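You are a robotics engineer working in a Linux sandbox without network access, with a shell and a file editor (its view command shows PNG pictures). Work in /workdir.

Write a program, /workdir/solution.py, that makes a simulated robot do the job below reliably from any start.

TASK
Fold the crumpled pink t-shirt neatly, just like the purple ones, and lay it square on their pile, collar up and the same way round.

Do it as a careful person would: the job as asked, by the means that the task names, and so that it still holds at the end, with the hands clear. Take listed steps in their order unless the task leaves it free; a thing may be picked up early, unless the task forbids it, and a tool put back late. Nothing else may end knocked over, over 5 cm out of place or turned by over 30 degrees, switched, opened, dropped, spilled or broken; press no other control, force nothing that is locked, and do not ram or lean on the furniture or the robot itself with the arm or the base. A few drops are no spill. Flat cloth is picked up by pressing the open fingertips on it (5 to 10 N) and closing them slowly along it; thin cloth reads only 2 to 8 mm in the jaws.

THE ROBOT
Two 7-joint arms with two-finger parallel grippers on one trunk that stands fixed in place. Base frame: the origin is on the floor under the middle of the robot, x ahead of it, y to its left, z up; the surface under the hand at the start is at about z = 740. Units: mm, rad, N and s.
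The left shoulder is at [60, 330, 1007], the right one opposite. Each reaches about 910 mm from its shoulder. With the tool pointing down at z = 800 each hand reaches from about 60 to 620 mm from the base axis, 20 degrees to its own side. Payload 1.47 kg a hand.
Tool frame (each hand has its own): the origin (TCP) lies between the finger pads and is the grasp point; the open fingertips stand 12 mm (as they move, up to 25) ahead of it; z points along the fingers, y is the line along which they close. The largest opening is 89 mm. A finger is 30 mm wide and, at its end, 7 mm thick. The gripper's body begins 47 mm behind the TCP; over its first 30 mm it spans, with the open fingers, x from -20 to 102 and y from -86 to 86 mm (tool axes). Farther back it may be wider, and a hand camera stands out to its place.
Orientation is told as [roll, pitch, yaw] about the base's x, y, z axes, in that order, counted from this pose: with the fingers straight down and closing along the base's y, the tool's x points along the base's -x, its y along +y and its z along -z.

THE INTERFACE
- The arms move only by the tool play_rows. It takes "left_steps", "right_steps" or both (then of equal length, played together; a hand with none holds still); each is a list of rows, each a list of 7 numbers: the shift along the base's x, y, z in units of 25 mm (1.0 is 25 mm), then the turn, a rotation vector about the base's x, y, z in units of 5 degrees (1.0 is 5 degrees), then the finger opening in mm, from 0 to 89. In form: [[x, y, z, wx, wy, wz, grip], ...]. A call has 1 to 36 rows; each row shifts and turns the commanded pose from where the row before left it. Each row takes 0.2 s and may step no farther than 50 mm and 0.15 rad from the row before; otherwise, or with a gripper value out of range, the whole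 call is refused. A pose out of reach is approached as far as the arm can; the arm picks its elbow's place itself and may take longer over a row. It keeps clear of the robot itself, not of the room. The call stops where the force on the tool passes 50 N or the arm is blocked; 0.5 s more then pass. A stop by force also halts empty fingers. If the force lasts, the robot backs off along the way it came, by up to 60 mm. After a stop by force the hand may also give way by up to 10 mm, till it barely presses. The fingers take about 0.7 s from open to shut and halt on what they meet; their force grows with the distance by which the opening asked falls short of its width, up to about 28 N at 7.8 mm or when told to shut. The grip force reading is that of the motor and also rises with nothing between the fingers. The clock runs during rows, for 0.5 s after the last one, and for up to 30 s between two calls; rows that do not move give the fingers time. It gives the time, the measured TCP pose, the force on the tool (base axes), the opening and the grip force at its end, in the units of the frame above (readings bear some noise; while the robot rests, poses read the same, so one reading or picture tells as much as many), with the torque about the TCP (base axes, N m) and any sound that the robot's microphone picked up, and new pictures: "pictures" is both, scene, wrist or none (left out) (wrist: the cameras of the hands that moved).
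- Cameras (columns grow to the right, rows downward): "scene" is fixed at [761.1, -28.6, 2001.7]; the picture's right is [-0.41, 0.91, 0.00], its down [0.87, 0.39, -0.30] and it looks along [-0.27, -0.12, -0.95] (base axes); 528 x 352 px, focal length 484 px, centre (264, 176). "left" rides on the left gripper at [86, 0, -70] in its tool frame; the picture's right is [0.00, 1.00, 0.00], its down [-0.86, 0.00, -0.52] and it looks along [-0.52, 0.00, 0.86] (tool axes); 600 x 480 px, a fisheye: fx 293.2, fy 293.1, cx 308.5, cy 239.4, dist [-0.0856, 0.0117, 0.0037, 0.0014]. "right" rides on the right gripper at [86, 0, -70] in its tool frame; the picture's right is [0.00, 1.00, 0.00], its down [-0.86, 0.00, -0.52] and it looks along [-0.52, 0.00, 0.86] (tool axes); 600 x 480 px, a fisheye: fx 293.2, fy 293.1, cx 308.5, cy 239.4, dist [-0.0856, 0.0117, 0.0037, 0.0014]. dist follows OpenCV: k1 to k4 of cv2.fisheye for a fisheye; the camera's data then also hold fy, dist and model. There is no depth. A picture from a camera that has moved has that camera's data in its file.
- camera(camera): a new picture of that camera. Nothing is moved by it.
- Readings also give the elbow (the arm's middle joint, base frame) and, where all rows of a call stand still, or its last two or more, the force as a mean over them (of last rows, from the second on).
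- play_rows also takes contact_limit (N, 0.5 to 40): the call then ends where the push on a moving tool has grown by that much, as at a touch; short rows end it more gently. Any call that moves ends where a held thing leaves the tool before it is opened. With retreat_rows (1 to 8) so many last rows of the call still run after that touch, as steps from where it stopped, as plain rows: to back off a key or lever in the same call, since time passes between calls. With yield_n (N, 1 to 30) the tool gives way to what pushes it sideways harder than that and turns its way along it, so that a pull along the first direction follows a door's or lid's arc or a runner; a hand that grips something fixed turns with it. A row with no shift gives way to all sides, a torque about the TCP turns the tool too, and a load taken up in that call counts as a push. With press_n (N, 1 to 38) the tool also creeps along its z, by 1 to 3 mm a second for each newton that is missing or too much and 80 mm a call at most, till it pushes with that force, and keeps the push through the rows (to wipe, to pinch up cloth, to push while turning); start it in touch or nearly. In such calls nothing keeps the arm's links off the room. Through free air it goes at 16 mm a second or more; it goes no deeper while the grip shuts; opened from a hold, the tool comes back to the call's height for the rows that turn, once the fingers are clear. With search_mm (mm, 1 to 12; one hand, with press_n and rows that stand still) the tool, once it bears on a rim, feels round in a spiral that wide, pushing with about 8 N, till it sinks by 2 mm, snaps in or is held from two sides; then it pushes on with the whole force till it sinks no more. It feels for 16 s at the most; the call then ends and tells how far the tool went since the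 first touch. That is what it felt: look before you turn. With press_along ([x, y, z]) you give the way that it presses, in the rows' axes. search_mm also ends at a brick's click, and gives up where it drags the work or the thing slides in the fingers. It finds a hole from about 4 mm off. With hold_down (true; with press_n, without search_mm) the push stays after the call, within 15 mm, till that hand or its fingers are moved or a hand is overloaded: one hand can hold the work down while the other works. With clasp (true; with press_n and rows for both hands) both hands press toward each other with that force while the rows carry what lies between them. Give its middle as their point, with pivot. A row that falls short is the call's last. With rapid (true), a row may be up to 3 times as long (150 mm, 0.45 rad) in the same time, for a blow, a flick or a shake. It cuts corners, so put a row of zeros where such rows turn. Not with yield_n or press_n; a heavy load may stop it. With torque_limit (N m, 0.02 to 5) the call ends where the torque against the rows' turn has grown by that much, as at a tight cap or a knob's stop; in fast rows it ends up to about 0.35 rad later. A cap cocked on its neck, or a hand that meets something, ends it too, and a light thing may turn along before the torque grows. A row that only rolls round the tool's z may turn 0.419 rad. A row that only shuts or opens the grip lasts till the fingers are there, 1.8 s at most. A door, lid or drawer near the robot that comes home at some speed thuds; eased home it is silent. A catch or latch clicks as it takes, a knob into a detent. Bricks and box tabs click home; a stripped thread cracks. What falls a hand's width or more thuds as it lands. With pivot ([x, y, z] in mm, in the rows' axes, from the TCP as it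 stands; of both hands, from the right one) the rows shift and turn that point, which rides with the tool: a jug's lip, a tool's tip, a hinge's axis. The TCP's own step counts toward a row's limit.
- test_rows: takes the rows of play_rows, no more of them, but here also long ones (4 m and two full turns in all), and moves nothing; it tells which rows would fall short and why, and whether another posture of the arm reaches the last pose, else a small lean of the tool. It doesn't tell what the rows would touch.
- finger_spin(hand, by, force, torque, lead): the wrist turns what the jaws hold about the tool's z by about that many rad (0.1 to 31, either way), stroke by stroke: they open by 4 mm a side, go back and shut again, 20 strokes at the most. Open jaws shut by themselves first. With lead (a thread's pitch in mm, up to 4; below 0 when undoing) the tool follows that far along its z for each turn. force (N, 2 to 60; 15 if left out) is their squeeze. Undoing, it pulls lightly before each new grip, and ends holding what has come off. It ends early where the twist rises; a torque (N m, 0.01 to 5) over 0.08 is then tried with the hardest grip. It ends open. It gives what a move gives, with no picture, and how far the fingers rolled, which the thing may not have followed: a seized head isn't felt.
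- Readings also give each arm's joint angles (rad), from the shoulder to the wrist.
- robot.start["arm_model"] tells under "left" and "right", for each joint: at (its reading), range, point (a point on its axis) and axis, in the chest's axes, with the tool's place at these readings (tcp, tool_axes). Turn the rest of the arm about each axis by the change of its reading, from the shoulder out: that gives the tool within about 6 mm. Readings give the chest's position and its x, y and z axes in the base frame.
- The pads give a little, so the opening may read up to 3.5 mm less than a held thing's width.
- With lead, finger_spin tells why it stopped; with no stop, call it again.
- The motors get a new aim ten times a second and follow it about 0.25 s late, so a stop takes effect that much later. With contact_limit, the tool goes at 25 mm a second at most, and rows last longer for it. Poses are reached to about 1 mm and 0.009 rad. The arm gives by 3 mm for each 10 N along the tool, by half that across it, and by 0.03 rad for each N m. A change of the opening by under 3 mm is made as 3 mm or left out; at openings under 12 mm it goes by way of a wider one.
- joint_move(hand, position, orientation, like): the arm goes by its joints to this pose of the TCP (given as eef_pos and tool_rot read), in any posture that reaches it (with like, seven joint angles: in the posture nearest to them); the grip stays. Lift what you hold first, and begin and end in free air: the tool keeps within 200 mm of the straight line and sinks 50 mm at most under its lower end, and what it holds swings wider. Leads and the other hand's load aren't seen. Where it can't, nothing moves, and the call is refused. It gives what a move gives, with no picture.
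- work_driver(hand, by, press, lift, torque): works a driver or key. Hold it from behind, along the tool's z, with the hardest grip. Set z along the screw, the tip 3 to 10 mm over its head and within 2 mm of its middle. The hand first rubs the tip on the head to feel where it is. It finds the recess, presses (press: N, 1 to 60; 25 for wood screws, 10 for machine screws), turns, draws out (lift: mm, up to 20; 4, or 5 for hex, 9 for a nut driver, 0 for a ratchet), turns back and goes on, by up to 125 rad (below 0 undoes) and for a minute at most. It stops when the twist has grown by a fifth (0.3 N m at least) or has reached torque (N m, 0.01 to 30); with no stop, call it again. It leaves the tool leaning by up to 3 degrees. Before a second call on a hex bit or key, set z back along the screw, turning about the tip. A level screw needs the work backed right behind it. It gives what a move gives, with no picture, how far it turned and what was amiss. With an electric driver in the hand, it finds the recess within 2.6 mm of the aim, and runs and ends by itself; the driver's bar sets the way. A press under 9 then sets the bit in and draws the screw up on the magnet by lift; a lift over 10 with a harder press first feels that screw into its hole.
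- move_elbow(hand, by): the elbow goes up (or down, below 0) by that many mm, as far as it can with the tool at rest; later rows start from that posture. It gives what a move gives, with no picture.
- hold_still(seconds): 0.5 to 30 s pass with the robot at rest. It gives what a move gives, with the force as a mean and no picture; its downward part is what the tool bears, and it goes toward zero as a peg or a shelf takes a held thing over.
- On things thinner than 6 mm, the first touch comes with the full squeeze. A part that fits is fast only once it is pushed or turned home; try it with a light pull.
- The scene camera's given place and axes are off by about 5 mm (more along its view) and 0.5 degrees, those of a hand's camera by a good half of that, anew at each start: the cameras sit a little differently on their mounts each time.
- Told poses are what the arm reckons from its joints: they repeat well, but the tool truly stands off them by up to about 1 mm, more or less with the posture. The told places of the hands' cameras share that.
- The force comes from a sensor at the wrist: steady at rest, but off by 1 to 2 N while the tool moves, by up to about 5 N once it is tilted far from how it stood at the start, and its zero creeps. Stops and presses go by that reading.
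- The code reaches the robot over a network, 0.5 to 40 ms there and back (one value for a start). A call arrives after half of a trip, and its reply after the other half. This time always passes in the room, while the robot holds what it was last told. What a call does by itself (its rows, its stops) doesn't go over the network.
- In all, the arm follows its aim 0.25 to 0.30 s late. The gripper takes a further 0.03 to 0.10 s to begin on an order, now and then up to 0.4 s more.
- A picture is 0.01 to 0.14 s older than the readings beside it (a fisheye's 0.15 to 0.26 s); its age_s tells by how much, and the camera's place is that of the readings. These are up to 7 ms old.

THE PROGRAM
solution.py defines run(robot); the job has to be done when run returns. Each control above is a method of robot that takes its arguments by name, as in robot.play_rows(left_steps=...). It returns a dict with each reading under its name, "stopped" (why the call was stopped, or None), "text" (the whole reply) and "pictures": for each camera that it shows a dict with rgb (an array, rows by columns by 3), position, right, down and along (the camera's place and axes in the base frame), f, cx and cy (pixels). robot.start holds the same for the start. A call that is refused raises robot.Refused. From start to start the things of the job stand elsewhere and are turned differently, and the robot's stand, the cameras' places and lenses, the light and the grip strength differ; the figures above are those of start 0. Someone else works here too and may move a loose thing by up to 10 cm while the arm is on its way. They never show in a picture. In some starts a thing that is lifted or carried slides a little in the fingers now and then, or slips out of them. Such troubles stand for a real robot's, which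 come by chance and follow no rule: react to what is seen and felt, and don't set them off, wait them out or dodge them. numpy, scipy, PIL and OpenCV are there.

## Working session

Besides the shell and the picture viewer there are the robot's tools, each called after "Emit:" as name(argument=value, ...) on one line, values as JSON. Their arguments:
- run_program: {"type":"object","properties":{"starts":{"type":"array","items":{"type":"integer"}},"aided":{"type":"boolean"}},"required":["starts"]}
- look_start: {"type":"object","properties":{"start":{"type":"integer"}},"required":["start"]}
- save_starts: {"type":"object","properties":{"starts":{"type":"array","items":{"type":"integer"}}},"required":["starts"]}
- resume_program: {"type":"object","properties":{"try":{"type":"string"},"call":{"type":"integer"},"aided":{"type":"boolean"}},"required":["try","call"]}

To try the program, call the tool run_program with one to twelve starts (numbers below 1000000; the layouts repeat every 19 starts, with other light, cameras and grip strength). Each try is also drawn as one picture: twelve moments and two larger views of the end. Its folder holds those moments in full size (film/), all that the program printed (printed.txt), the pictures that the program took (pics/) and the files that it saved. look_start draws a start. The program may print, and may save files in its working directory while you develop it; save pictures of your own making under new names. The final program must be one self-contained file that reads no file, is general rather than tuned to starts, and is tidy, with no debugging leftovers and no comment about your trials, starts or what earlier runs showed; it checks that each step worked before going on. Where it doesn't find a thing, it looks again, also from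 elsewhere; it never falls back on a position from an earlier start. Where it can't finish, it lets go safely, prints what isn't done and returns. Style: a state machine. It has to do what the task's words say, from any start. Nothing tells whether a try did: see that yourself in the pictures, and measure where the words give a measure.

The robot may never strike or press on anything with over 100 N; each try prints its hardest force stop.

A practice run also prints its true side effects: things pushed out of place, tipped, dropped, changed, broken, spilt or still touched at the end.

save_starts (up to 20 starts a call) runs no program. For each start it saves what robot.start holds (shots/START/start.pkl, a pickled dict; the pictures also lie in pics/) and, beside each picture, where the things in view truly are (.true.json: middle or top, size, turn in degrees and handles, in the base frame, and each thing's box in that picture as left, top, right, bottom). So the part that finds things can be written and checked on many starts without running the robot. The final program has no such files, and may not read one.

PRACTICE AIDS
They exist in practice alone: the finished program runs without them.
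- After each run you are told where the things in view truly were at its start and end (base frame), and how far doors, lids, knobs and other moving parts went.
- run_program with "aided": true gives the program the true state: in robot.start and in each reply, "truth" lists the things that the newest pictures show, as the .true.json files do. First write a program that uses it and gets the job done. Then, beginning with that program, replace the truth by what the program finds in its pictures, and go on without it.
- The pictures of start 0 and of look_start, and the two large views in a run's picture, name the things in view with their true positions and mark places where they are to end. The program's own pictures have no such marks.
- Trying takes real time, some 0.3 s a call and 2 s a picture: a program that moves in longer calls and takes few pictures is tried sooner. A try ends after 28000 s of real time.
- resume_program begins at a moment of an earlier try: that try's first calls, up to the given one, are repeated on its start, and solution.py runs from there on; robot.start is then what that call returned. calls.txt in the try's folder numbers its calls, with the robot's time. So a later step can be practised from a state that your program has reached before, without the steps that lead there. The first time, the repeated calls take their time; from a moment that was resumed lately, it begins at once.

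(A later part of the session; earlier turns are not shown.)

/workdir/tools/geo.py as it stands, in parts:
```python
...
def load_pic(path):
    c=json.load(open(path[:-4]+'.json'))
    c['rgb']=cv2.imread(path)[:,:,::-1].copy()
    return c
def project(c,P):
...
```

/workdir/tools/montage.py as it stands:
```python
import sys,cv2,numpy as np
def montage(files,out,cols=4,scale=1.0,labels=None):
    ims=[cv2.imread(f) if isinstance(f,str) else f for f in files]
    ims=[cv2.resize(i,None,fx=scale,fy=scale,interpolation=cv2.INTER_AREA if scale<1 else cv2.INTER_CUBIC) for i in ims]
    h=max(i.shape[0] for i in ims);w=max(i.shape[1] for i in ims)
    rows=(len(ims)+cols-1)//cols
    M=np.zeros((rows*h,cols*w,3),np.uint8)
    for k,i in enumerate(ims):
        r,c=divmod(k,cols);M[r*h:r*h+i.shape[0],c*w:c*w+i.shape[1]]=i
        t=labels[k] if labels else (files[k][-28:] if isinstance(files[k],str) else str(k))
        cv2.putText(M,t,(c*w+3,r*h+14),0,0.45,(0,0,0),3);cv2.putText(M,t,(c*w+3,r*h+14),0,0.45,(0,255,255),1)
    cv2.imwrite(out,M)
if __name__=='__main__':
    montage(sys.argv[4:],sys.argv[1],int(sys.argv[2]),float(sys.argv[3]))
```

View /workdir/view/m.png

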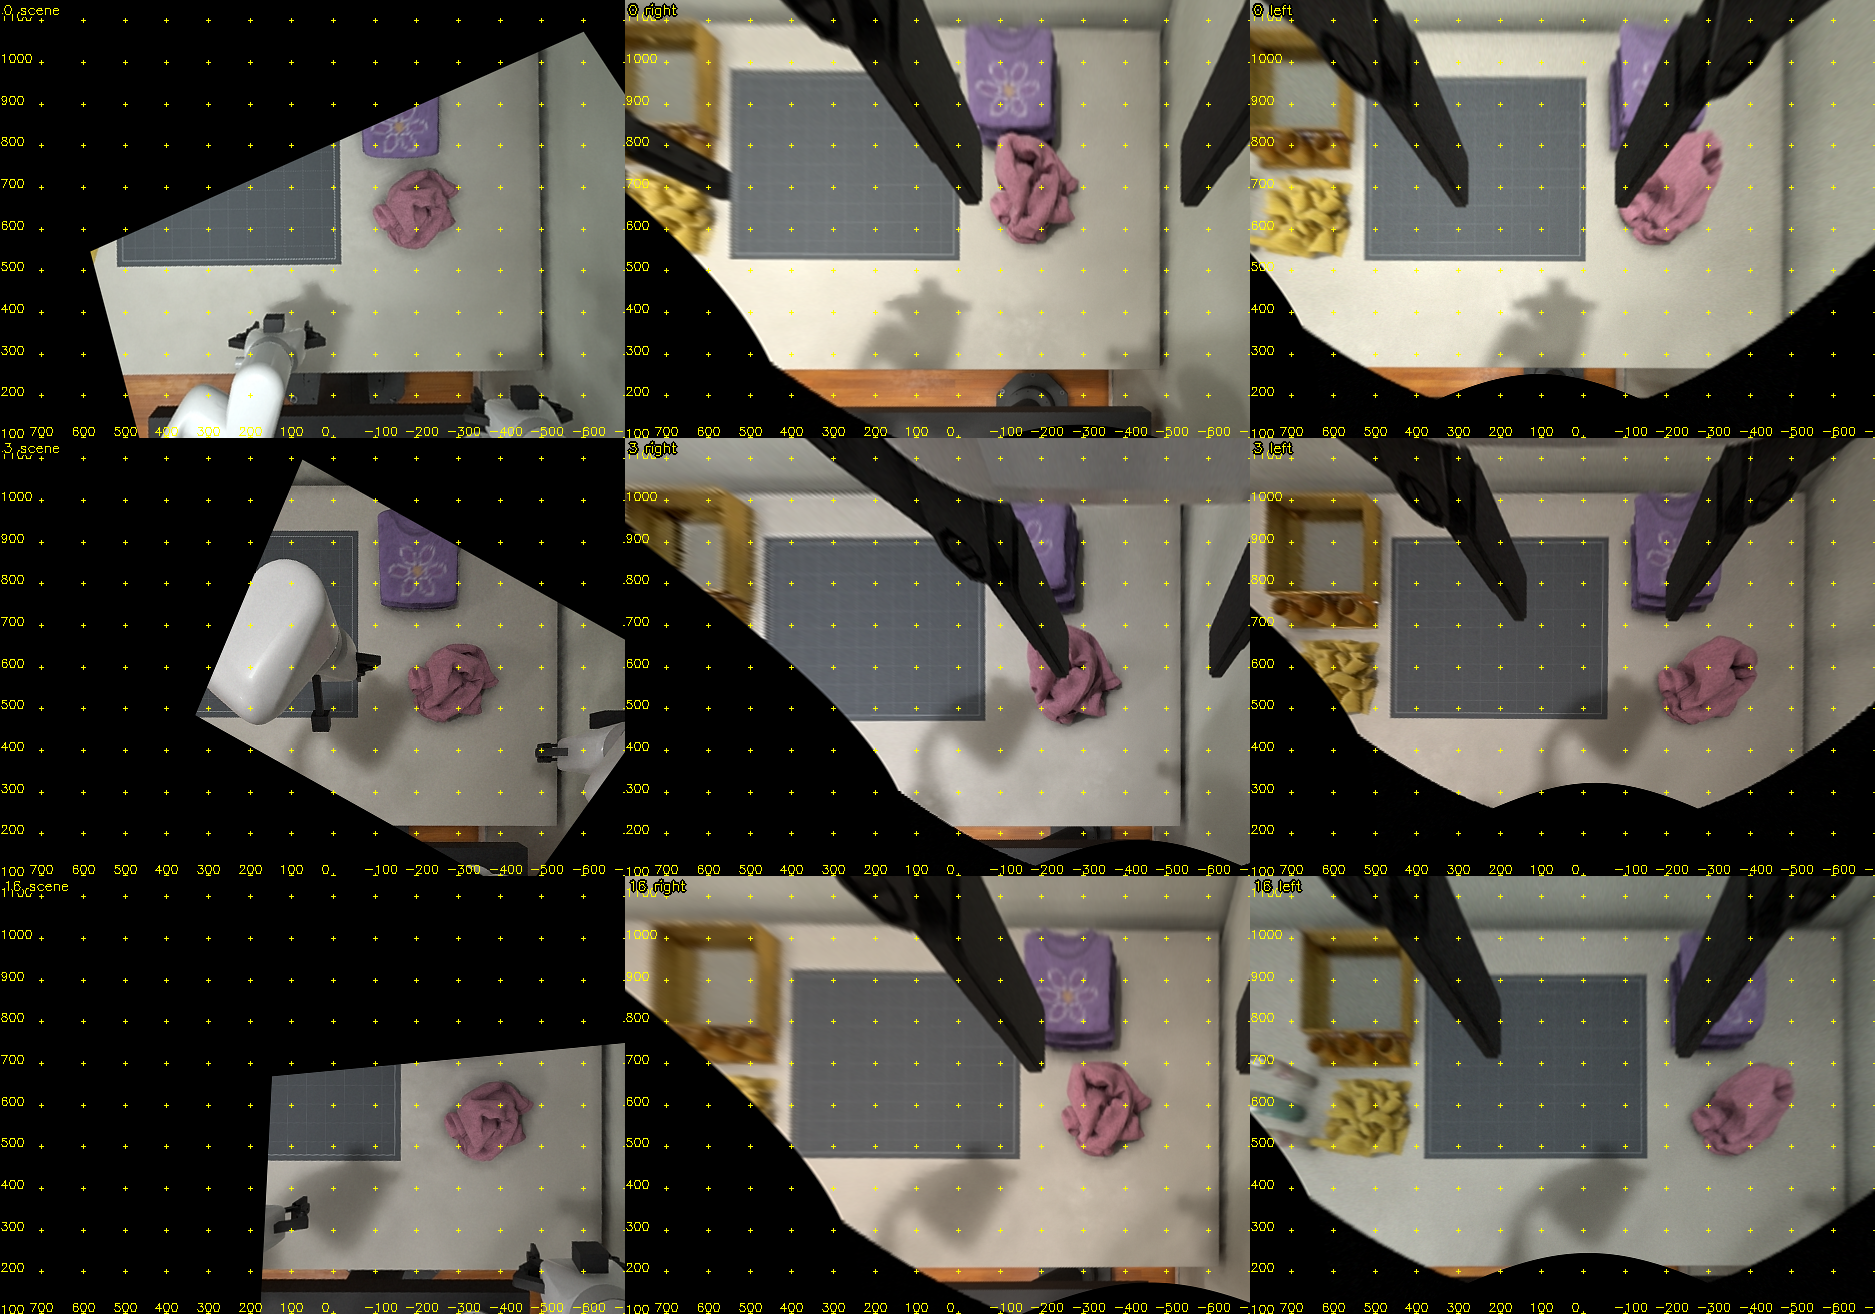

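```bash
cd /workdir; mkdir -p dev; cat > dev/base.py <<'E'
import numpy as np, cv2, time, pickle
from scipy.spatial.transform import Rotation as Rot, Slerp
R0=np.diag([-1.,1,-1])
def rpy(r=0,p=0,y=0):
    return Rot.from_euler('xyz',[r,p,y],degrees=True).as_matrix()@R0
def aim(z,y):
    z=np.array(z,float);z/=np.linalg.norm(z);y=np.array(y,float);y-=z*(y@z);y/=np.linalg.norm(y)
    return np.stack([np.cross(y,z),y,z],1)
class Rig:
    def __init__(s,robot):
        s.robot=robot;s.r=robot.start;s.n=0
        s.grip={h:(89. if s.r[h+'_grip_width']>85 else 0. if s.r[h+'_grip_width']<15 else s.r[h+'_grip_width']) for h in('left','right')}
    def pos(s,h): return np.array(s.r[h+'_eef_pos'],float)
    def rot(s,h): return Rot.from_euler('xyz',s.r[h+'_tool_rot']).as_matrix()@R0
    def rows(s,h,way,n=None,step=45.,turn=0.14):
        p,R=s.pos(h),s.rot(h);out=[];g=s.grip[h]
        for w in way:
            q=p if w[0] is None else np.array(w[0],float);Q=R if len(w)<2 or w[1] is None else w[1]
            g2=g if len(w)<3 or w[2] is None else w[2]
            rv=Rot.from_matrix(Q@R.T).as_rotvec()
            k=max(1,int(np.ceil(max(np.linalg.norm(q-p)/step,np.linalg.norm(rv)/turn))))
            if len(w)>3: k=max(k,w[3])
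            for i in range(k): out.append([*((q-p)/k/25),*(np.degrees(rv)/k/5),float(g+(g2-g)*(i+1)/k)])
            p,R,g=q,Q,g2
        return out
    def go(s,left=None,right=None,step=45.,pictures='none',quiet=False,**kw):
        ways={h:w for h,w in(('left',left),('right',right)) if w}
        if len(ways)==2 and len(left)==len(right):
            ways={h:[list(w)+[None]*(3-len(w)) for w in ways[h]] for h in ways}
            for i in range(len(left)):
                k=max(len(s.rows(h,ways[h][:i+1],step=step))-len(s.rows(h,ways[h][:i],step=step)) for h in ways)
                for h in ways: ways[h][i]=ways[h][i][:3]+[k]
        rows={h:s.rows(h,w,step=step) for h,w in ways.items()}
        n=max(map(len,rows.values()))
        for h in rows: rows[h]+=[[0]*6+[rows[h][-1][6]]]*(n-len(rows[h]))
        for i in range(0,n,36):
            t=time.time()
            s.r=s.robot.play_rows(**{h+'_steps':[[float(x) for x in r] for r in rows[h][i:i+36]] for h in rows},pictures=pictures if i+36>=n else 'none',**kw)
            for h in rows: s.grip[h]=rows[h][i:i+36][-1][6]
            s.n+=1
            if not quiet: print(f"#{s.n} t={s.r['t']} real={time.time()-t:.1f}",s.r['stopped'],*[f"{h} {s.r[h+'_eef_pos']} {np.round(np.degrees(s.r[h+'_tool_rot']))} F{s.r[h+'_contact_force']} w{s.r[h+'_grip_width']} gf{s.r[h+'_grip_force']}" for h in rows],flush=True)
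            if s.r['stopped']: print(s.r['text'].split('\n')[:3]);break
        if 'truth' in s.r and not quiet:
            for t in s.r['truth'] or []:
                if 'pink' in t['name']: print('   ',t)
        return s.r
E
cat > dev/e1.py <<'E'
def run(robot):
    g=Rig(robot)
    print(robot.start.get('truth'))
    c=np.array([t for t in robot.start['truth'] if 'pink' in t['name']][0]['centre'])
    r=g.go(left=[((400,330,1100),rpy())],right=[((730,-190,1050),rpy(0,-0,0))],pictures='both')
    print(r['text']); print(r['truth'])
    r=g.go(right=[((800,-190,1000),rpy(0,-20,0))],pictures='wrist')
    print(r['text']); print(r['truth'])
    g.go(right=[((c[0]+30,c[1],940),rpy(0,15,0))],pictures='wrist')
    g.go(right=[((c[0],c[1],900),rpy(0,0,0),70),((c[0],c[1],805),)],pictures='wrist')
    g.go(right=[(None,None,0,5),(None,None,0,3)],pictures='wrist')
    g.go(right=[((c[0]-50,c[1]+30,1150),),((520,0,1300),)],left=[((300,330,1100),rpy(0,0,0)),((300,300,1050),rpy(0,-40,-50))],pictures='both')
    g.go(right=[(None,rpy(0,0,60))],left=[(None,)],pictures='both')
    g.go(right=[(None,rpy(0,0,-60))],left=[(None,)],pictures='both')
E
cat dev/base.py dev/e1.py > solution.py
```

```text
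(no output)
```

Emit:
run_program(starts=[3], aided=true)

```text
start 3: the program ran to its end; ended at 24 s after 8 calls; force stops 0; side effects: bling tee is still touched; picture: runs/003_start3/film.png
truly, at the start (base frame, mm): pink t-shirt middle [554.0, -276.0, 772.0], its own corners (two of the hem, then the upper outer ends) [[520.0, -313.0, 741.0], [548.0, -254.0, 741.0], [572.0, -191.0, 741.0], [563.0, -351.0, 741.0]], the middle of its top edge [568.0, -235.0, 779.0], 18% lying open; folded purple t-shirt middle [841.0, -193.0, 792.0], turned -90.0 degrees; folded purple t-shirt middle [847.0, -199.0, 771.0], turned -89.0 degrees; folded purple t-shirt middle [850.0, -195.0, 750.0], turned -91.0 degrees
truly, at the end (base frame, mm): pink t-shirt middle [526.0, -123.0, 1107.0], its own corners (two of the hem, then the upper outer ends) [[526.0, -162.0, 926.0], [527.0, -96.0, 938.0], [512.0, -78.0, 1076.0], [597.0, -128.0, 1028.0]], the middle of its top edge [502.0, -82.0, 1147.0], 13% lying open
 -235.0, 779.0]}
#4 t=7.8 real=9.2 None right [554.0, -275.8, 804.7] [0. 0. 0.] F[0.1, 0.8, 0.7] w69.9 gf0.1
    {'name': 'pink t-shirt', 'centre': [553.0, -275.0, 766.0], 'corners': [[473.0, -221.0, 742.0], [487.0, -352.0, 743.0], [621.0, -341.0, 768.0], [588.0, -178.0, 743.0]], 'top_z': 816.0, 'own_corners': [[520.0, -313.0, 741.0], [548.0, -254.0, 742.0], [572.0, -190.0, 741.0], [563.0, -351.0, 741.0]], 'lies_open': 0.19, 'neck': [568.0, -225.0, 769.0]}
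#5 t=16.1 real=64.8 None right [554.1, -275.4, 804.6] [0. 0. 0.] F[0.1, 0.3, 0.7] w8.8 gf28.0
    {'name': 'pink t-shirt', 'centre': [550.0, -277.0, 765.0], 'corners': [[468.0, -216.0, 742.0], [490.0, -358.0, 743.0], [629.0, -324.0, 749.0], [583.0, -178.0, 751.0]], 'top_z': 820.0, 'own_corners': [[519.0, -314.0, 741.0], [540.0, -248.0, 746.0], [568.0, -189.0, 741.0], [563.0, -351.0, 741.0]], 'lies_open': 0.19, 'neck': [559.0, -233.0, 770.0]}
#6 t=19.6 real=29.8 None left [299.6, 310.6, 1069.9] [ -5. -25. -30.] F[-0.1, 0.1, -0.5] w88.8 gf0.0 right [511.9, -120.6, 1226.4] [-0.  0.  0.] F[0.1, 0.0, -0.6] w8.5 gf27.4
    {'name': 'pink t-shirt', 'centre': [518.0, -126.0, 1125.0], 'corners': [[410.0, -137.0, 1036.0], [492.0, -217.0, 1042.0], [614.0, -110.0, 1086.0], [531.0, -56.0, 1164.0]], 'top_z': 1240.0, 'own_corners': [[484.0, -158.0, 962.0], [508.0, -135.0, 998.0], [527.0, -76.0, 1080.0], [608.0, -136.0, 1034.0]], 'lies_open': 0.15, 'neck': [506.0, -77.0, 1152.0]}
#7 t=21.8 real=23.1 None left [300.3, 310.5, 1070.0] [ -5. -25. -29.] F[0.4, 0.0, -0.4] w88.8 gf0.0 right [512.1, -120.3, 1226.8] [ 0. -0. 60.] F[0.1, 0.5, -0.2] w8.5 gf27.1
    {'name': 'pink t-shirt', 'centre': [522.0, -108.0, 1107.0], 'corners': [[446.0, -164.0, 1180.0], [498.0, -194.0, 978.0], [612.0, -105.0, 1079.0], [534.0, -20.0, 1086.0]], 'top_z': 1239.0, 'own_corners': [[549.0, -104.0, 927.0], [503.0, -96.0, 938.0], [474.0, -95.0, 1077.0], [564.0, -46.0, 1029.0]], 'lies_open': 0.13, 'neck': [473.0, -106.0, 1148.0]}
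#8 t=24.0 real=18.3 None left [300.3, 310.5, 1070.0] [ -5. -25. -29.] F[0.1, -0.1, -0.3] w88.8 gf0.0 right [510.9, -120.8, 1227.0] [ 0. -0. -0.] F[0.0, -0.1, 0.0] w8.1 gf26.8
    {'name': 'pink t-shirt', 'centre': [526.0, -123.0, 1107.0], 'corners': [[427.0, -118.0, 980.0], [574.0, -200.0, 1080.0], [605.0, -87.0, 1083.0], [440.0, -84.0, 1182.0]], 'top_z': 1240.0, 'own_corners': [[526.0, -162.0, 926.0], [528.0, -97.0, 938.0], [512.0, -78.0, 1076.0], [597.0, -128.0, 1028.0]], 'lies_open': 0.13, 'neck': [502.0, -82.0, 1147.0]}
```

```bash
cd /workdir; ls -R runs/003_start3 | head -60; cat runs/003_start3/printed.txt | cut -c1-400; cat runs/003_start3/calls.txt | cut -c1-300
```

```text
runs/003_start3:
calls.txt
film
film.png
pics
printed.txt
solution.py

runs/003_start3/film:
00_0s.png
01_3s.png
02_3s.png
03_8s.png
04_16s.png
05_16s.png
06_20s.png
07_20s.png
08_22s.png
09_24s.png
10_24s.png
11_24s.png

runs/003_start3/pics:
000_left.json
000_left.png
000_right.json
000_right.png
000_scene.json
000_scene.png
001_left.json
001_left.png
001_right.json
001_right.png
001_scene.json
001_scene.png
002_right.json
002_right.png
003_right.json
003_right.png
004_right.json
004_right.png
006_right.json
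006_right.png
008_left.json
008_left.png
008_right.json
008_right.png
008_scene.json
008_scene.png
009_left.json
009_left.png
009_right.json
009_right.png
009_scene.json
009_scene.png
010_left.json
010_left.png
010_right.json
010_right.png
010_scene.json
[{'name': 'pink t-shirt', 'centre': [554.0, -276.0, 772.0], 'corners': [[480.0, -211.0, 742.0], [487.0, -352.0, 743.0], [625.0, -337.0, 789.0], [588.0, -179.0, 742.0]], 'top_z': 851.0, 'own_corners': [[520.0, -313.0, 741.0], [548.0, -254.0, 741.0], [572.0, -191.0, 741.0], [563.0, -351.0, 741.0]], 'lies_open': 0.18, 'neck': [568.0, -235.0, 779.0]}, {'name': 'folded purple t-shirt', 'centre': [841.0
#1 t=2.8 real=6.8 None left [400.1, 330.8, 1098.6] [-0. -0.  0.] F[-0.1, 0.4, -0.1] w88.8 gf0.1 right [700.9, -209.6, 1045.8] [-0.  0. -0.] F[0.1, 0.6, 0.3] w88.8 gf0.0
    {'name': 'pink t-shirt', 'centre': [554.0, -276.0, 772.0], 'corners': [[480.0, -211.0, 742.0], [487.0, -352.0, 743.0], [625.0, -337.0, 789.0], [588.0, -179.0, 742.0]], 'top_z': 851.0, 'own_corners': [[520.0, -313.0, 741.0], [548.0, -254.0, 741.0], [572.0, -191.0, 741.0], [563.0, -351.0, 741.0]], 'lies_open': 0.18, 'neck': [568.0, -235.0, 779.0]}
t: 2.8
left_eef_pos: [400.1, 330.8, 1098.6]
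left_tool_rot: [-0.002, -0.001, 0.0]
left_contact_force: [-0.1, 0.4, -0.1]
left_wrist_torque: [-0.05, -0.03, 0.0]
left_grip_width: 88.8
left_grip_force: 0.1
left_joint angles: [0.23, -0.469, -0.175, 2.103, -0.079, 1.503, -3.061]
left_elbow: [-22.1, 359.0, 1291.8]
right_eef_pos: [700.9, -209.6, 1045.8]
right_tool_rot: [-0.005, 0.0, -0.002]
right_contact_force: [0.1, 0.6, 0.3]
right_wrist_torque: [-0.08, 0.02, 0.0]
right_grip_width: 88.8
right_grip_force: 0.0
right_joint angles: [-2.615, -1.012, 1.852, 0.597, 1.021, 1.88, 3.065]
right_elbow: [307.1, -244.9, 1149.9]
right hand out of reach, approached as far as the arm can: row 10 (row 10: joint 7 at its end (1 is at the shoulder); short by 36.0 mm and 0.0 rad)
left joints allow a turn about the tool's z of: [0.0, -6.283]
right joints allow a turn about the tool's z of: [0.0, -6.283]
chest position: [-0.1, 0.1, 1007.0]
chest axes: [[1.0, 0.0001, 0.0], [-0.0001, 1.0, -0.0001], [0.0, 0.0001, 1.0]]
[{'name': 'pink t-shirt', 'centre': [554.0, -276.0, 772.0], 'corners': [[480.0, -211.0, 742.0], [487.0, -352.0, 743.0], [625.0, -337.0, 789.0], [588.0, -179.0, 742.0]], 'top_z': 851.0, 'own_corners': [[520.0, -313.0, 741.0], [548.0, -254.0, 741.0], [572.0, -191.0, 741.0], [563.0, -351.0, 741.0]], 'lies_open': 0.18, 'neck': [568.0, -235.0, 779.0]}, {'name': 'folded purple t-shirt', 'centre': [841.0
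#2 t=4.1 real=2.3 None right [799.5, -190.9, 999.5] [  0. -20.  -0.] F[0.2, 0.3, -0.1] w88.8 gf0.1
    {'name': 'pink t-shirt', 'centre': [554.0, -276.0, 772.0], 'corners': [[480.0, -211.0, 742.0], [487.0, -352.0, 743.0], [625.0, -337.0, 789.0], [588.0, -179.0, 742.0]], 'top_z': 851.0, 'own_corners': [[520.0, -313.0, 741.0], [548.0, -254.0, 741.0], [572.0, -191.0, 741.0], [563.0, -351.0, 741.0]], 'lies_open': 0.18, 'neck': [568.0, -235.0, 779.0]}
t: 4.1
left_eef_pos: [400.2, 330.4, 1098.8]
left_tool_rot: [0.0, 0.0, 0.002]
left_contact_force: [0.0, 0.2, -0.6]
left_wrist_torque: [-0.04, -0.01, 0.0]
left_grip_width: 88.8
left_grip_force: 0.2
left_joint angles: [0.23, -0.469, -0.173, 2.101, -0.079, 1.503, -3.06]
left_elbow: [-22.1, 358.1, 1292.2]
right_eef_pos: [799.5, -190.9, 999.5]
right_tool_rot: [0.007, -0.342, -0.002]
right_contact_force: [0.2, 0.3, -0.1]
right_wrist_torque: [-0.04, 0.03, -0.02]
right_grip_width: 88.8
right_grip_force: 0.1
right_joint angles: [-2.492, -1.126, 1.815, 0.799, 1.136, 1.375, 3.012]
right_elbow: [306.0, -206.8, 1122.0]
right joints allow a turn about the tool's z of: [0.0, -6.283]
chest position: [-0.1, 0.0, 1007.0]
chest axes: [[1.0, 0.0, 0.0], [0.0, 1.0, 0.0], [0.0, 0.0, 1.0]]
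[{'name': 'pink t-shirt', 'centre': [554.0, -276.0, 772.0], 'corners': [[480.0, -211.0, 742.0], [487.0, -352.0, 743.0], [625.0, -337.0, 789.0], [588.0, -179.0, 742.0]], 'top_z': 851.0, 'own_corners': [[520.0, -313.0, 741.0], [548.0, -254.0, 741.0], [572.0, -191.0, 741.0], [563.0, -351.0, 741.0]], 'lies_open': 0.18, 'neck': [568.0, -235.0, 779.0]}, {'name': 'folded purple t-shirt', 'centre': [841.0
#3 t=6.1 real=2.8 None right [584.1, -276.5, 940.8] [ 0. 14.  0.] F[0.0, 0.2, 0.1] w88.8 gf0.0
    {'name': 'pink t-shirt', 'centre': [554.0, -276.0, 772.0], 'corners': [[480.0, -211.0, 742.0], [487.0, -352.0, 743.0], [625.0, -337.0, 789.0], [588.0, -179.0, 742.0]], 'top_z': 851.0, 'own_corners': [[520.0, -313.0, 741.0], [548.0, -254.0, 741.0], [572.0, -191.0, 741.0], [563.0, -351.0, 741.0]], 'lies_open': 0.18, 'neck': [568.0, -235.0, 779.0]}
#4 t=7.8 real=9.2 None right [554.0, -275.8, 804.7] [0. 0. 0.] F[0.1, 0.8, 0.7] w69.9 gf0.1
    {'name': 'pink t-shirt', 'centre': [553.0, -275.0, 766.0], 'corners': [[473.0, -221.0, 742.0], [487.0, -352.0, 743.0], [621.0, -341.0, 768.0], [588.0, -178.0, 743.0]], 'top_z': 816.0, 'own_corners': [[520.0, -313.0, 741.0], [548.0, -254.0, 742.0], [572.0, -190.0, 741.0], [563.0, -351.0, 741.0]], 'lies_open': 0.19, 'neck': [568.0, -225.0, 769.0]}
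#5 t=16.1 real=64.8 None right [554.1, -275.4, 804.6] [0. 0. 0.] F[0.1, 0.3, 0.7] w8.8 gf28.0
    {'name': 'pink t-shirt', 'centre': [550.0, -277.0, 765.0], 'corners': [[468.0, -216.0, 742.0], [490.0, -358.0, 743.0], [629.0, -324.0, 749.0], [583.0, -178.0, 751.0]], 'top_z': 820.0, 'own_corners': [[519.0, -314.0, 741.0], [540.0, -248.0, 746.0], [568.0, -189.0, 741.0], [563.0, -351.0, 741.0]], 'lies_open': 0.19, 'neck': [559.0, -233.0, 770.0]}
#6 t=19.6 real=29.8 None left [299.6, 310.6, 1069.9] [ -5. -25. -30.] F[-0.1, 0.1, -0.5] w88.8 gf0.0 right [511.9, -120.6, 1226.4] [-0.  0.  0.] F[0.1, 0.0, -0.6] w8.5 gf27.4
    {'name': 'pink t-shirt', 'centre': [518.0, -126.0, 1125.0], 'corners': [[410.0, -137.0, 1036.0], [492.0, -217.0, 1042.0], [614.0, -110.0, 1086.0], [531.0, -56.0, 1164.0]], 'top_z': 1240.0, 'own_corners': [[484.0, -158.0, 962.0], [508.0, -135.0, 998.0], [527.0, -76.0, 1080.0], [608.0, -136.0, 1034.0]], 'lies_open': 0.15, 'neck': [506.0, -77.0, 1152.0]}
#7 t=21.8 real=23.1 None left [300.3, 310.5, 1070.0] [ -5. -25. -29.] F[0.4, 0.0, -0.4] w88.8 gf0.0 right [512.1, -120.3, 1226.8] [ 0. -0. 60.] F[0.1, 0.5, -0.2] w8.5 gf27.1
    {'name': 'pink t-shirt', 'centre': [522.0, -108.0, 1107.0], 'corners': [[446.0, -164.0, 1180.0], [498.0, -194.0, 978.0], [612.0, -105.0, 1079.0], [534.0, -20.0, 1086.0]], 'top_z': 1239.0, 'own_corners': [[549.0, -104.0, 927.0], [503.0, -96.0, 938.0], [474.0, -95.0, 1077.0], [564.0, -46.0, 1029.0]], 'lies_open': 0.13, 'neck': [473.0, -106.0, 1148.0]}
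#8 t=24.0 real=18.3 None left [300.3, 310.5, 1070.0] [ -5. -25. -29.] F[0.1, -0.1, -0.3] w88.8 gf0.0 right [510.9, -120.8, 1227.0] [ 0. -0. -0.] F[0.0, -0.1, 0.0] w8.1 gf26.8
    {'name': 'pink t-shirt', 'centre': [526.0, -123.0, 1107.0], 'corners': [[427.0, -118.0, 980.0], [574.0, -200.0, 1080.0], [605.0, -87.0, 1083.0], [440.0, -84.0, 1182.0]], 'top_z': 1240.0, 'own_corners': [[526.0, -162.0, 926.0], [528.0, -97.0, 938.0], [512.0, -78.0, 1076.0], [597.0, -128.0, 1028.0]], 'lies_open': 0.13, 'neck': [502.0, -82.0, 1147.0]}
1 2.8 s play_rows
2 4.1 s play_rows
3 6.1 s play_rows
4 7.8 s play_rows
5 16.1 s play_rows
6 19.6 s play_rows
7 21.8 s play_rows
8 24.0 s play_rows
```

View /workdir/runs/003_start3/film.png

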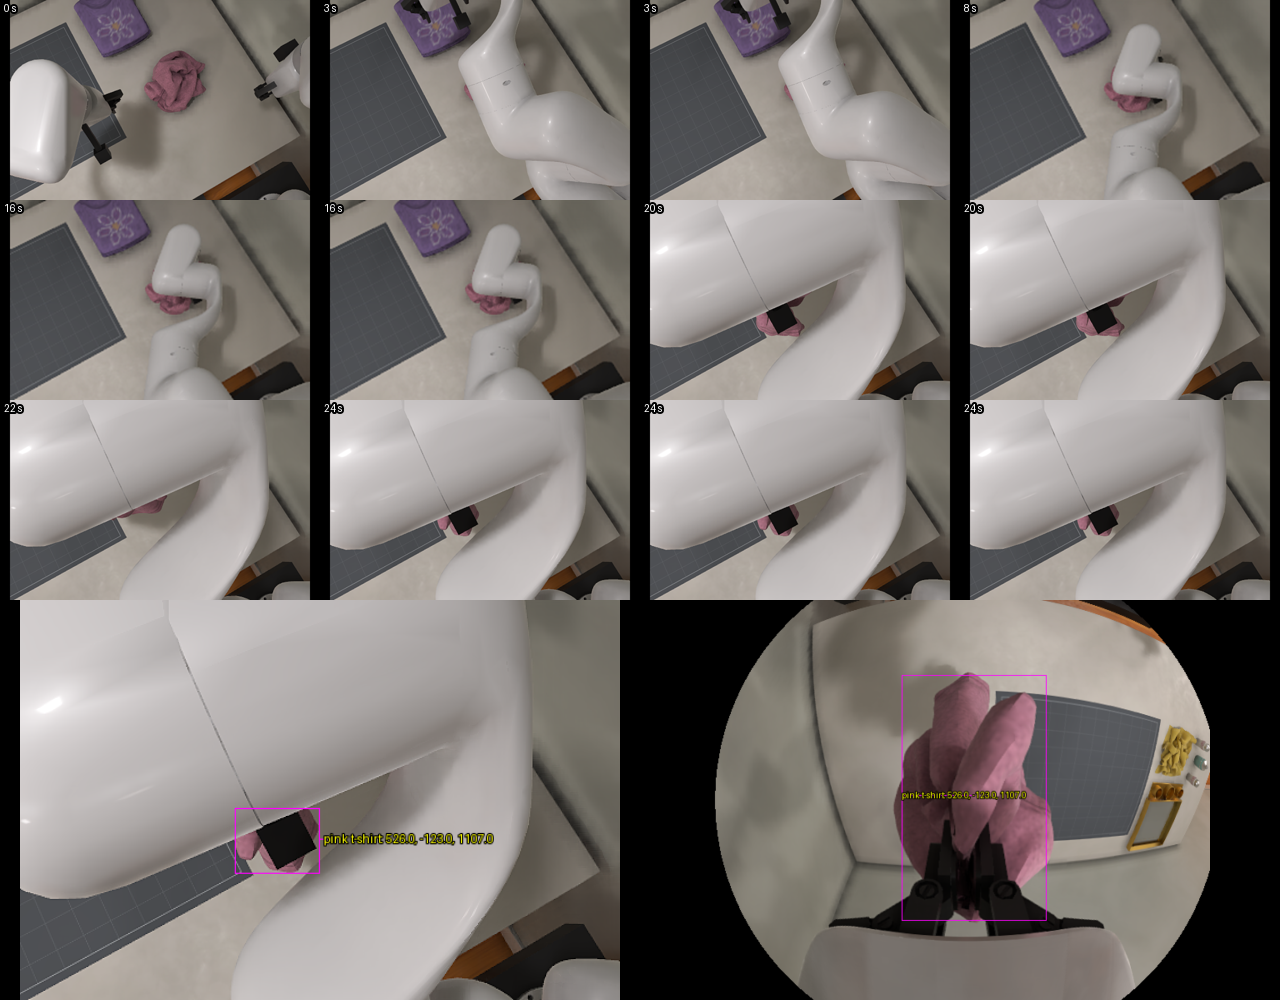

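```bash
cd /workdir; which gcc g++ cc clang tcc rustc go as ld; python3 -c "
import pkgutil; print([m.name for m in pkgutil.iter_modules() if 'site-packages' in str(m.module_finder)])"; P=runs/003_start3/pics; python3 tools/montage.py view/m.png 3 1.05 $P/001_right.png $P/002_right.png $P/003_right.png $P/006_right.png $P/008_left.png $P/009_left.png
```

```text
['OpenGL', 'PIL', 'absl', 'etils', 'fsspec', 'glfw', 'importlib_resources', 'mujoco', 'numpy', 'scipy', 'typing_extensions', 'zipp']which: no gcc in (/usr/local/sbin:/usr/local/bin:/usr/sbin:/usr/bin:/sbin:/bin)
which: no g++ in (/usr/local/sbin:/usr/local/bin:/usr/sbin:/usr/bin:/sbin:/bin)
which: no cc in (/usr/local/sbin:/usr/local/bin:/usr/sbin:/usr/bin:/sbin:/bin)
which: no clang in (/usr/local/sbin:/usr/local/bin:/usr/sbin:/usr/bin:/sbin:/bin)
which: no tcc in (/usr/local/sbin:/usr/local/bin:/usr/sbin:/usr/bin:/sbin:/bin)
which: no rustc in (/usr/local/sbin:/usr/local/bin:/usr/sbin:/usr/bin:/sbin:/bin)
which: no go in (/usr/local/sbin:/usr/local/bin:/usr/sbin:/usr/bin:/sbin:/bin)
which: no as in (/usr/local/sbin:/usr/local/bin:/usr/sbin:/usr/bin:/sbin:/bin)
which: no ld in (/usr/local/sbin:/usr/local/bin:/usr/sbin:/usr/bin:/sbin:/bin)
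```

View /workdir/view/m.png

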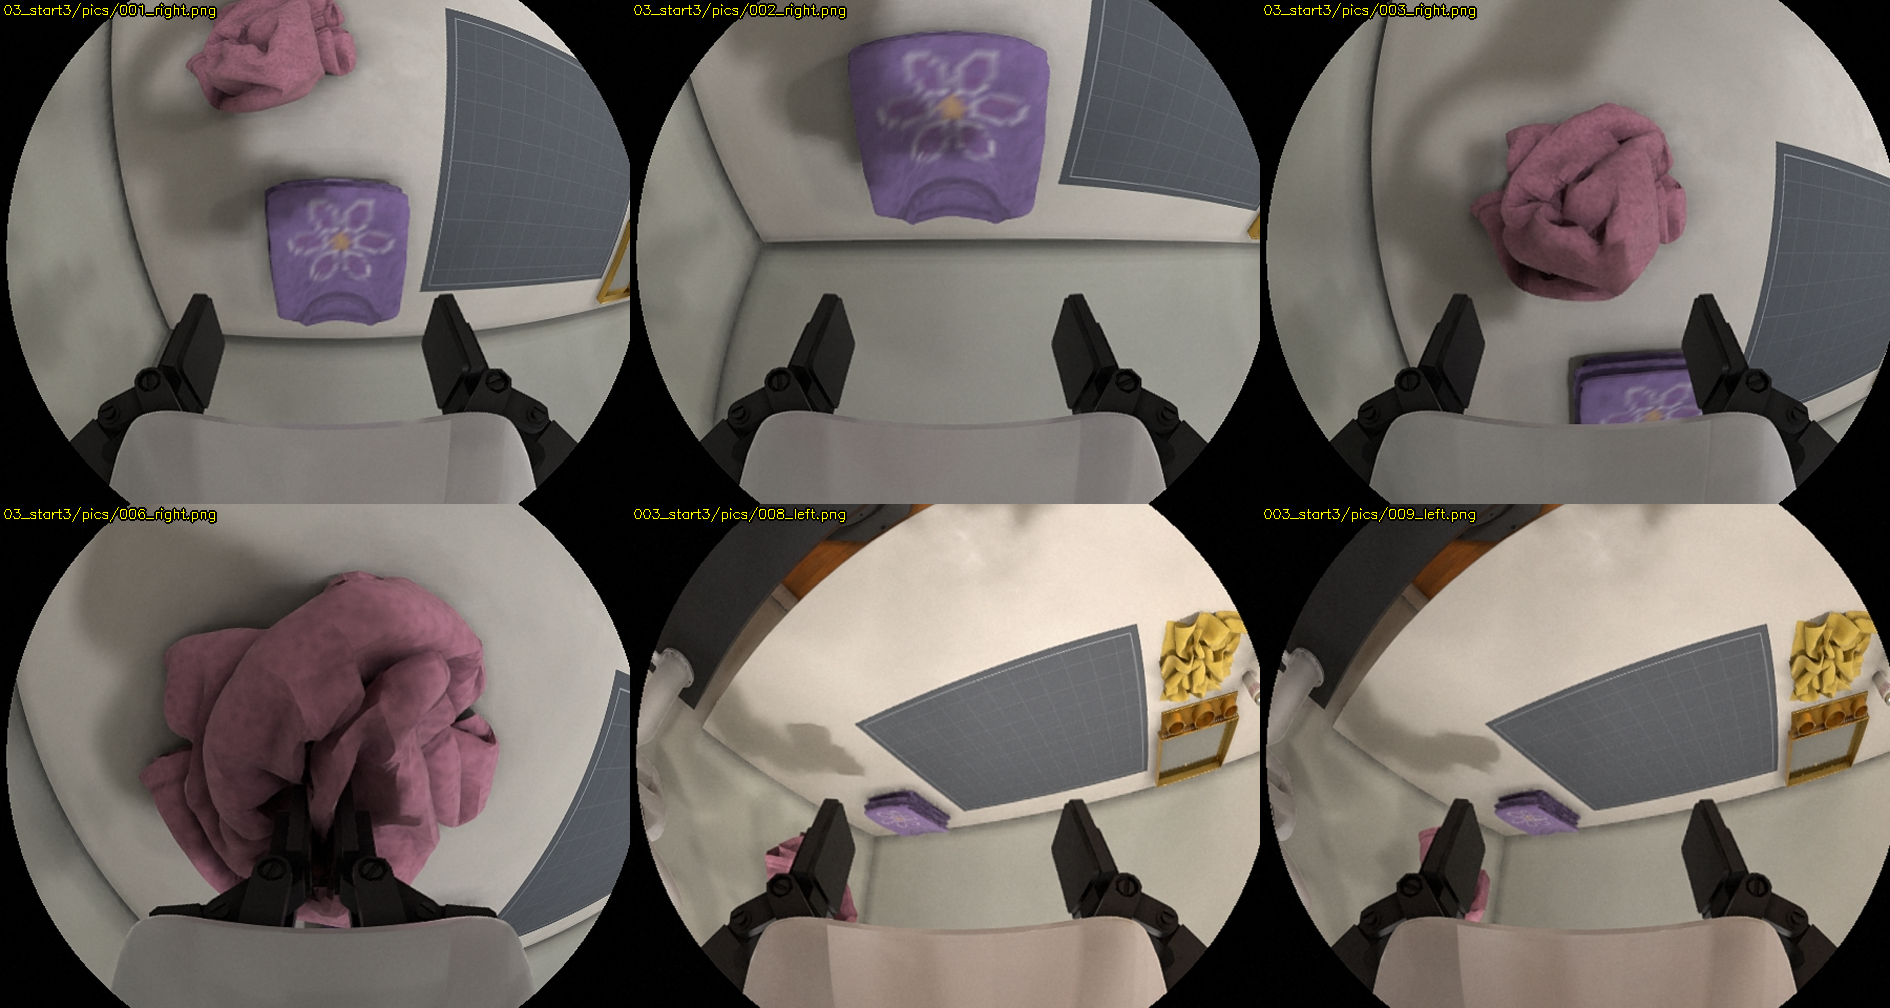

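```bash
cd /workdir; cat > tools/kin.py <<'E'
import numpy as np, pickle
from scipy.spatial.transform import Rotation as Rot
R0=np.diag([-1.,1,-1])
def rpy(r=0,p=0,y=0):
    return Rot.from_euler('xyz',[r,p,y],degrees=True).as_matrix()@R0
def aim(z,y):
    z=np.array(z,float);z/=np.linalg.norm(z);y=np.array(y,float);y-=z*(y@z);y/=np.linalg.norm(y)
    return np.stack([np.cross(y,z),y,z],1)
def rod(a,t):
    K=np.array([[0,-a[2],a[1]],[a[2],0,-a[0]],[-a[1],a[0],0]]);return np.eye(3)+np.sin(t)*K+(1-np.cos(t))*K@K
class Kin:
    def __init__(s,start,h):
        m=start['arm_model'][h];c=np.array(start['chest position'])
        s.at=np.array(m['at']);s.lim=np.array(m['range']);s.P=np.array(m['point'])+c;s.A=np.array(m['axis']);s.A/=np.linalg.norm(s.A,axis=1)[:,None]
        s.tcp=np.array(m['tcp'])+c;s.R=np.array(m['tool_axes']).T
    def fk(s,q):
        R=np.eye(3);t=np.zeros(3);P=[];A=[]
        for i in range(7):
            P.append(R@s.P[i]+t);A.append(R@s.A[i])
            Q=rod(s.A[i],q[i]-s.at[i]);t=t+R@(s.P[i]-Q@s.P[i]);R=R@Q
        return R@s.tcp+t,R@s.R,np.array(P),np.array(A)
    def ik(s,p,R,q,it=60,free7=False):
        q=np.array(q,float)
        for k in range(it):
            pp,RR,P,A=s.fk(q)
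            e=np.r_[(p-pp)/300,Rot.from_matrix(R@RR.T).as_rotvec()]
            if np.linalg.norm(e)<1e-3:break
            J=np.vstack([np.cross(A,pp-P).T/300,A.T])
            dq=J.T@np.linalg.solve(J@J.T+0.002*np.eye(6),e)
            dq*=min(1,0.3/np.abs(dq).max())
            q7=q[6]+dq[6];q=np.clip(q+dq,s.lim[:,0],s.lim[:,1])
            if free7:q[6]=q7
        return q,np.linalg.norm(e[:3])*300,np.linalg.norm(e[3:])
E
python3 - <<'E'
import sys; sys.path.insert(0,'/workdir/tools')
from kin import *
st=pickle.load(open('/workdir/shots/3/start.pkl','rb'))
k=Kin(st,'right')
print(k.fk([-2.492, -1.126, 1.815, 0.799, 1.136, 1.375, 3.012])[:3])
print(k.fk(np.zeros(7)))
kl=Kin(st,'left');print(kl.fk(np.zeros(7)))
q0=np.array([0,0.3,0,1.5,0,1.2,0])
for z in (765,810,900,1030,1200,1300,1400):
    out=[]
    for tilt in (0,15,30,45,60,75,90):
        best=0;q=q0
        for r in range(300,960,10):
            q2,e,a=k.ik(np.array([60+r,-330,z]),rpy(0,-tilt,0)@Rot.from_euler('z',180,degrees=True).as_matrix(),q,free7=True)
            if e<1 and a<0.01:best=r;q=q2
        out.append(best)
    print(z,out)
E
python3 - <<'E'
import sys; sys.path.insert(0,'/workdir/tools')
from geo import *
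import json
for s in range(19):
    for cam in ('right','left'):
        c=load_pic(f'/workdir/shots/{s}/pics/000_{cam}.png')
        t=json.load(open(f'/workdir/shots/{s}/pics/000_scene.true.json'))['things'][0]['centre']
        im=cv2.blur(c['rgb'].astype(np.float32),(5,5))
        def col(P):
            uv=np.clip(project(c,P).round().astype(int),0,[599,479]);return np.median(im[uv[:,1],uv[:,0]],0)
        rng=np.random.default_rng(0)
        box=lambda x0,x1,y0,y1,z:np.c_[rng.uniform(x0,x1,200),rng.uniform(y0,y1,200),np.full(200,z)]
        tb=col(box(300,450,-300,200,740));pk=col(box(t[0]-60,t[0]+30,t[1]-50,t[1]+50,790));mt=col(box(540,640,50,350,740))
        f=lambda v:np.round([np.log(v[0]/v[1]),np.log(v[2]/v[1])],2)
        if cam=='right':print(s,cam,tb.round(),f(tb),'pink',pk.round(),f(pk/tb),'mat',mt.round(),f(mt/tb))
E
```

```text
(array([ 799.63616456, -191.28126072,  999.434502  ]), array([[-9.41629627e-01,  3.04932213e-04,  3.36653485e-01],
       [ 2.06863849e-03,  9.99987276e-01,  4.88074932e-03],
       [-3.36648135e-01,  5.29199119e-03, -9.41616026e-01]]), array([[  59.9       , -330.        , 1007.        ],
       [  59.9       , -330.        , 1007.        ],
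       [ 270.54163162, -170.03421123, 1133.02547144],
       [ 305.76942659, -207.32947908, 1121.57490561],
       [ 645.58602539, -182.49564761, 1206.50976296],
       [ 645.58602539, -182.49564761, 1206.50976296],
       [ 749.1773576 , -191.95722814, 1140.4788279 ]]))
(array([ -40.97077672, -329.92689834, 1889.32813339]), array([[-1.00000129e+00, -1.31404734e-04,  7.83729392e-05],
       [ 1.31472550e-04, -1.00000131e+00,  9.88424200e-05],
       [ 7.88400406e-05,  9.91728425e-05,  1.00000006e+00]]), array([[  59.9       , -330.        , 1007.        ],
       [  59.9       , -330.        , 1007.        ],
       [  59.85655615, -330.00138586, 1299.98697601],
       [ 112.42126523, -330.01323195, 1300.02188857],
       [  34.94706525, -330.05461695, 1642.51819019],
       [  34.94706525, -330.05461695, 1642.51819019],
       [ -41.01239609, -329.99680888, 1739.52812211]]), array([[ 0.00000000e+00,  0.00000000e+00,  1.00000000e+00],
       [ 9.42428849e-05,  9.99999996e-01,  0.00000000e+00],
       [ 3.53627151e-05, -1.62334370e-06,  9.99999999e-01],
       [ 4.23647547e-05,  9.99999999e-01, -2.69596491e-05],
       [-2.28582121e-05,  1.16005945e-05,  1.00000000e+00],
       [ 1.14379636e-04,  9.99999992e-01, -5.55394193e-05],
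       [ 7.83729341e-05,  9.88424135e-05,  9.99999992e-01]]))
(array([ -41.17316951,  330.0987234 , 1889.28692214]), array([[-1.00000026e+00,  1.33071064e-05, -5.09771166e-05],
       [-1.34449061e-05, -1.00000004e+00, -4.31166110e-05],
       [-5.09376963e-05, -4.32559229e-05,  1.00000026e+00]]), array([[  59.9       ,  330.        , 1007.        ],
       [  59.9       ,  330.        , 1007.        ],
       [  59.87561121,  330.02474848, 1299.95333893],
       [ 112.3734737 ,  330.00024153, 1300.01525438],
       [  34.85861518,  329.95272005, 1642.54083656],
       [  34.85861518,  329.95272005, 1642.54083656],
       [ -41.16065819,  330.0351433 , 1739.4868694 ]]), array([[ 0.00000000e+00,  0.00000000e+00, -1.00000000e+00],
       [-8.45558761e-05,  9.99999996e-01,  0.00000000e+00],
       [ 4.55953111e-05, -3.82475274e-05, -9.99999998e-01],
       [-4.97718762e-05,  9.99999999e-01,  8.09977786e-06],
       [ 1.34801268e-04,  6.38538194e-05, -9.99999989e-01],
       [ 3.77192160e-05,  9.99999998e-01,  5.91689057e-05],
       [ 5.09771030e-05,  4.31165996e-05, -9.99999998e-01]]))
765 [720, 780, 830, 860, 870, 850, 810]
810 [720, 780, 830, 870, 880, 870, 830]
900 [710, 770, 830, 870, 890, 890, 870]
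1030 [660, 740, 800, 860, 890, 900, 890]
1200 [550, 640, 720, 790, 850, 880, 880]
1300 [430, 530, 640, 720, 790, 840, 850]
1400 [0, 350, 500, 620, 720, 780, 810]
0 right [187. 181. 166.] [ 0.03 -0.09] pink [158. 105. 115.] [0.37 0.18] mat [112. 116. 118.] [-0.07  0.1 ]
1 right [186. 166. 139.] [ 0.11 -0.18] pink [133.  81.  81.] [0.39 0.18] mat [97. 93. 86.] [-0.07  0.09]
2 right [182. 182. 181.] [-0.   -0.01] pink [143.  98. 119.] [0.37 0.19] mat [ 98. 106. 116.] [-0.07  0.1 ]
3 right [182. 177. 169.] [ 0.03 -0.05] pink [112.  74.  85.] [0.39 0.19] mat [ 97. 101. 107.] [-0.07  0.11]
4 right [247. 233. 200.] [ 0.06 -0.15] pink [188. 125. 128.] [0.35 0.17] mat [148. 148. 139.] [-0.06  0.09]
5 right [192. 175. 157.] [ 0.09 -0.11] pink [158.  99. 106.] [0.38 0.18] mat [109. 106. 105.] [-0.06  0.1 ]
6 right [147. 142. 126.] [ 0.04 -0.12] pink [122.  80.  85.] [0.39 0.19] mat [82. 84. 83.] [-0.07  0.1 ]
7 right [198. 185. 169.] [ 0.06 -0.09] pink [157. 101. 110.] [0.37 0.18] mat [107. 107. 108.] [-0.07  0.1 ]
8 right [170. 163. 152.] [ 0.04 -0.07] pink [134.  89. 100.] [0.37 0.19] mat [88. 91. 94.] [-0.07  0.1 ]
9 right [184. 178. 165.] [ 0.04 -0.07] pink [142.  94. 106.] [0.37 0.18] mat [104. 106. 108.] [-0.06  0.1 ]
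10 right [152. 145. 132.] [ 0.04 -0.1 ] pink [111.  72.  79.] [0.39 0.19] mat [ 96. 100. 100.] [-0.08  0.1 ]
11 right [192. 187. 181.] [ 0.03 -0.03] pink [137.  92. 107.] [0.38 0.19] mat [105. 109. 116.] [-0.07  0.09]
12 right [158. 155. 149.] [ 0.02 -0.04] pink [131.  87. 102.] [0.39 0.19] mat [ 95. 100. 107.] [-0.07  0.1 ]
13 right [171. 162. 144.] [ 0.05 -0.11] pink [146.  96. 102.] [0.37 0.18] mat [90. 92. 91.] [-0.07  0.1 ]
14 right [192. 175. 155.] [ 0.09 -0.12] pink [137.  85.  89.] [0.39 0.17] mat [109. 106. 103.] [-0.06  0.09]
15 right [200. 195. 179.] [ 0.03 -0.08] pink [156. 106. 117.] [0.36 0.18] mat [117. 122. 124.] [-0.07  0.1 ]
16 right [179. 166. 151.] [ 0.07 -0.1 ] pink [147.  93. 102.] [0.38 0.19] mat [97. 97. 98.] [-0.07  0.11]
17 right [174. 172. 162.] [ 0.01 -0.06] pink [33. 34. 31.] [-0.02 -0.02] mat [ 96. 103. 107.] [-0.07  0.1 ]
18 right [223. 206. 175.] [ 0.08 -0.16] pink [180. 116. 116.] [0.37 0.17] mat [134. 131. 120.] [-0.05  0.08]
```

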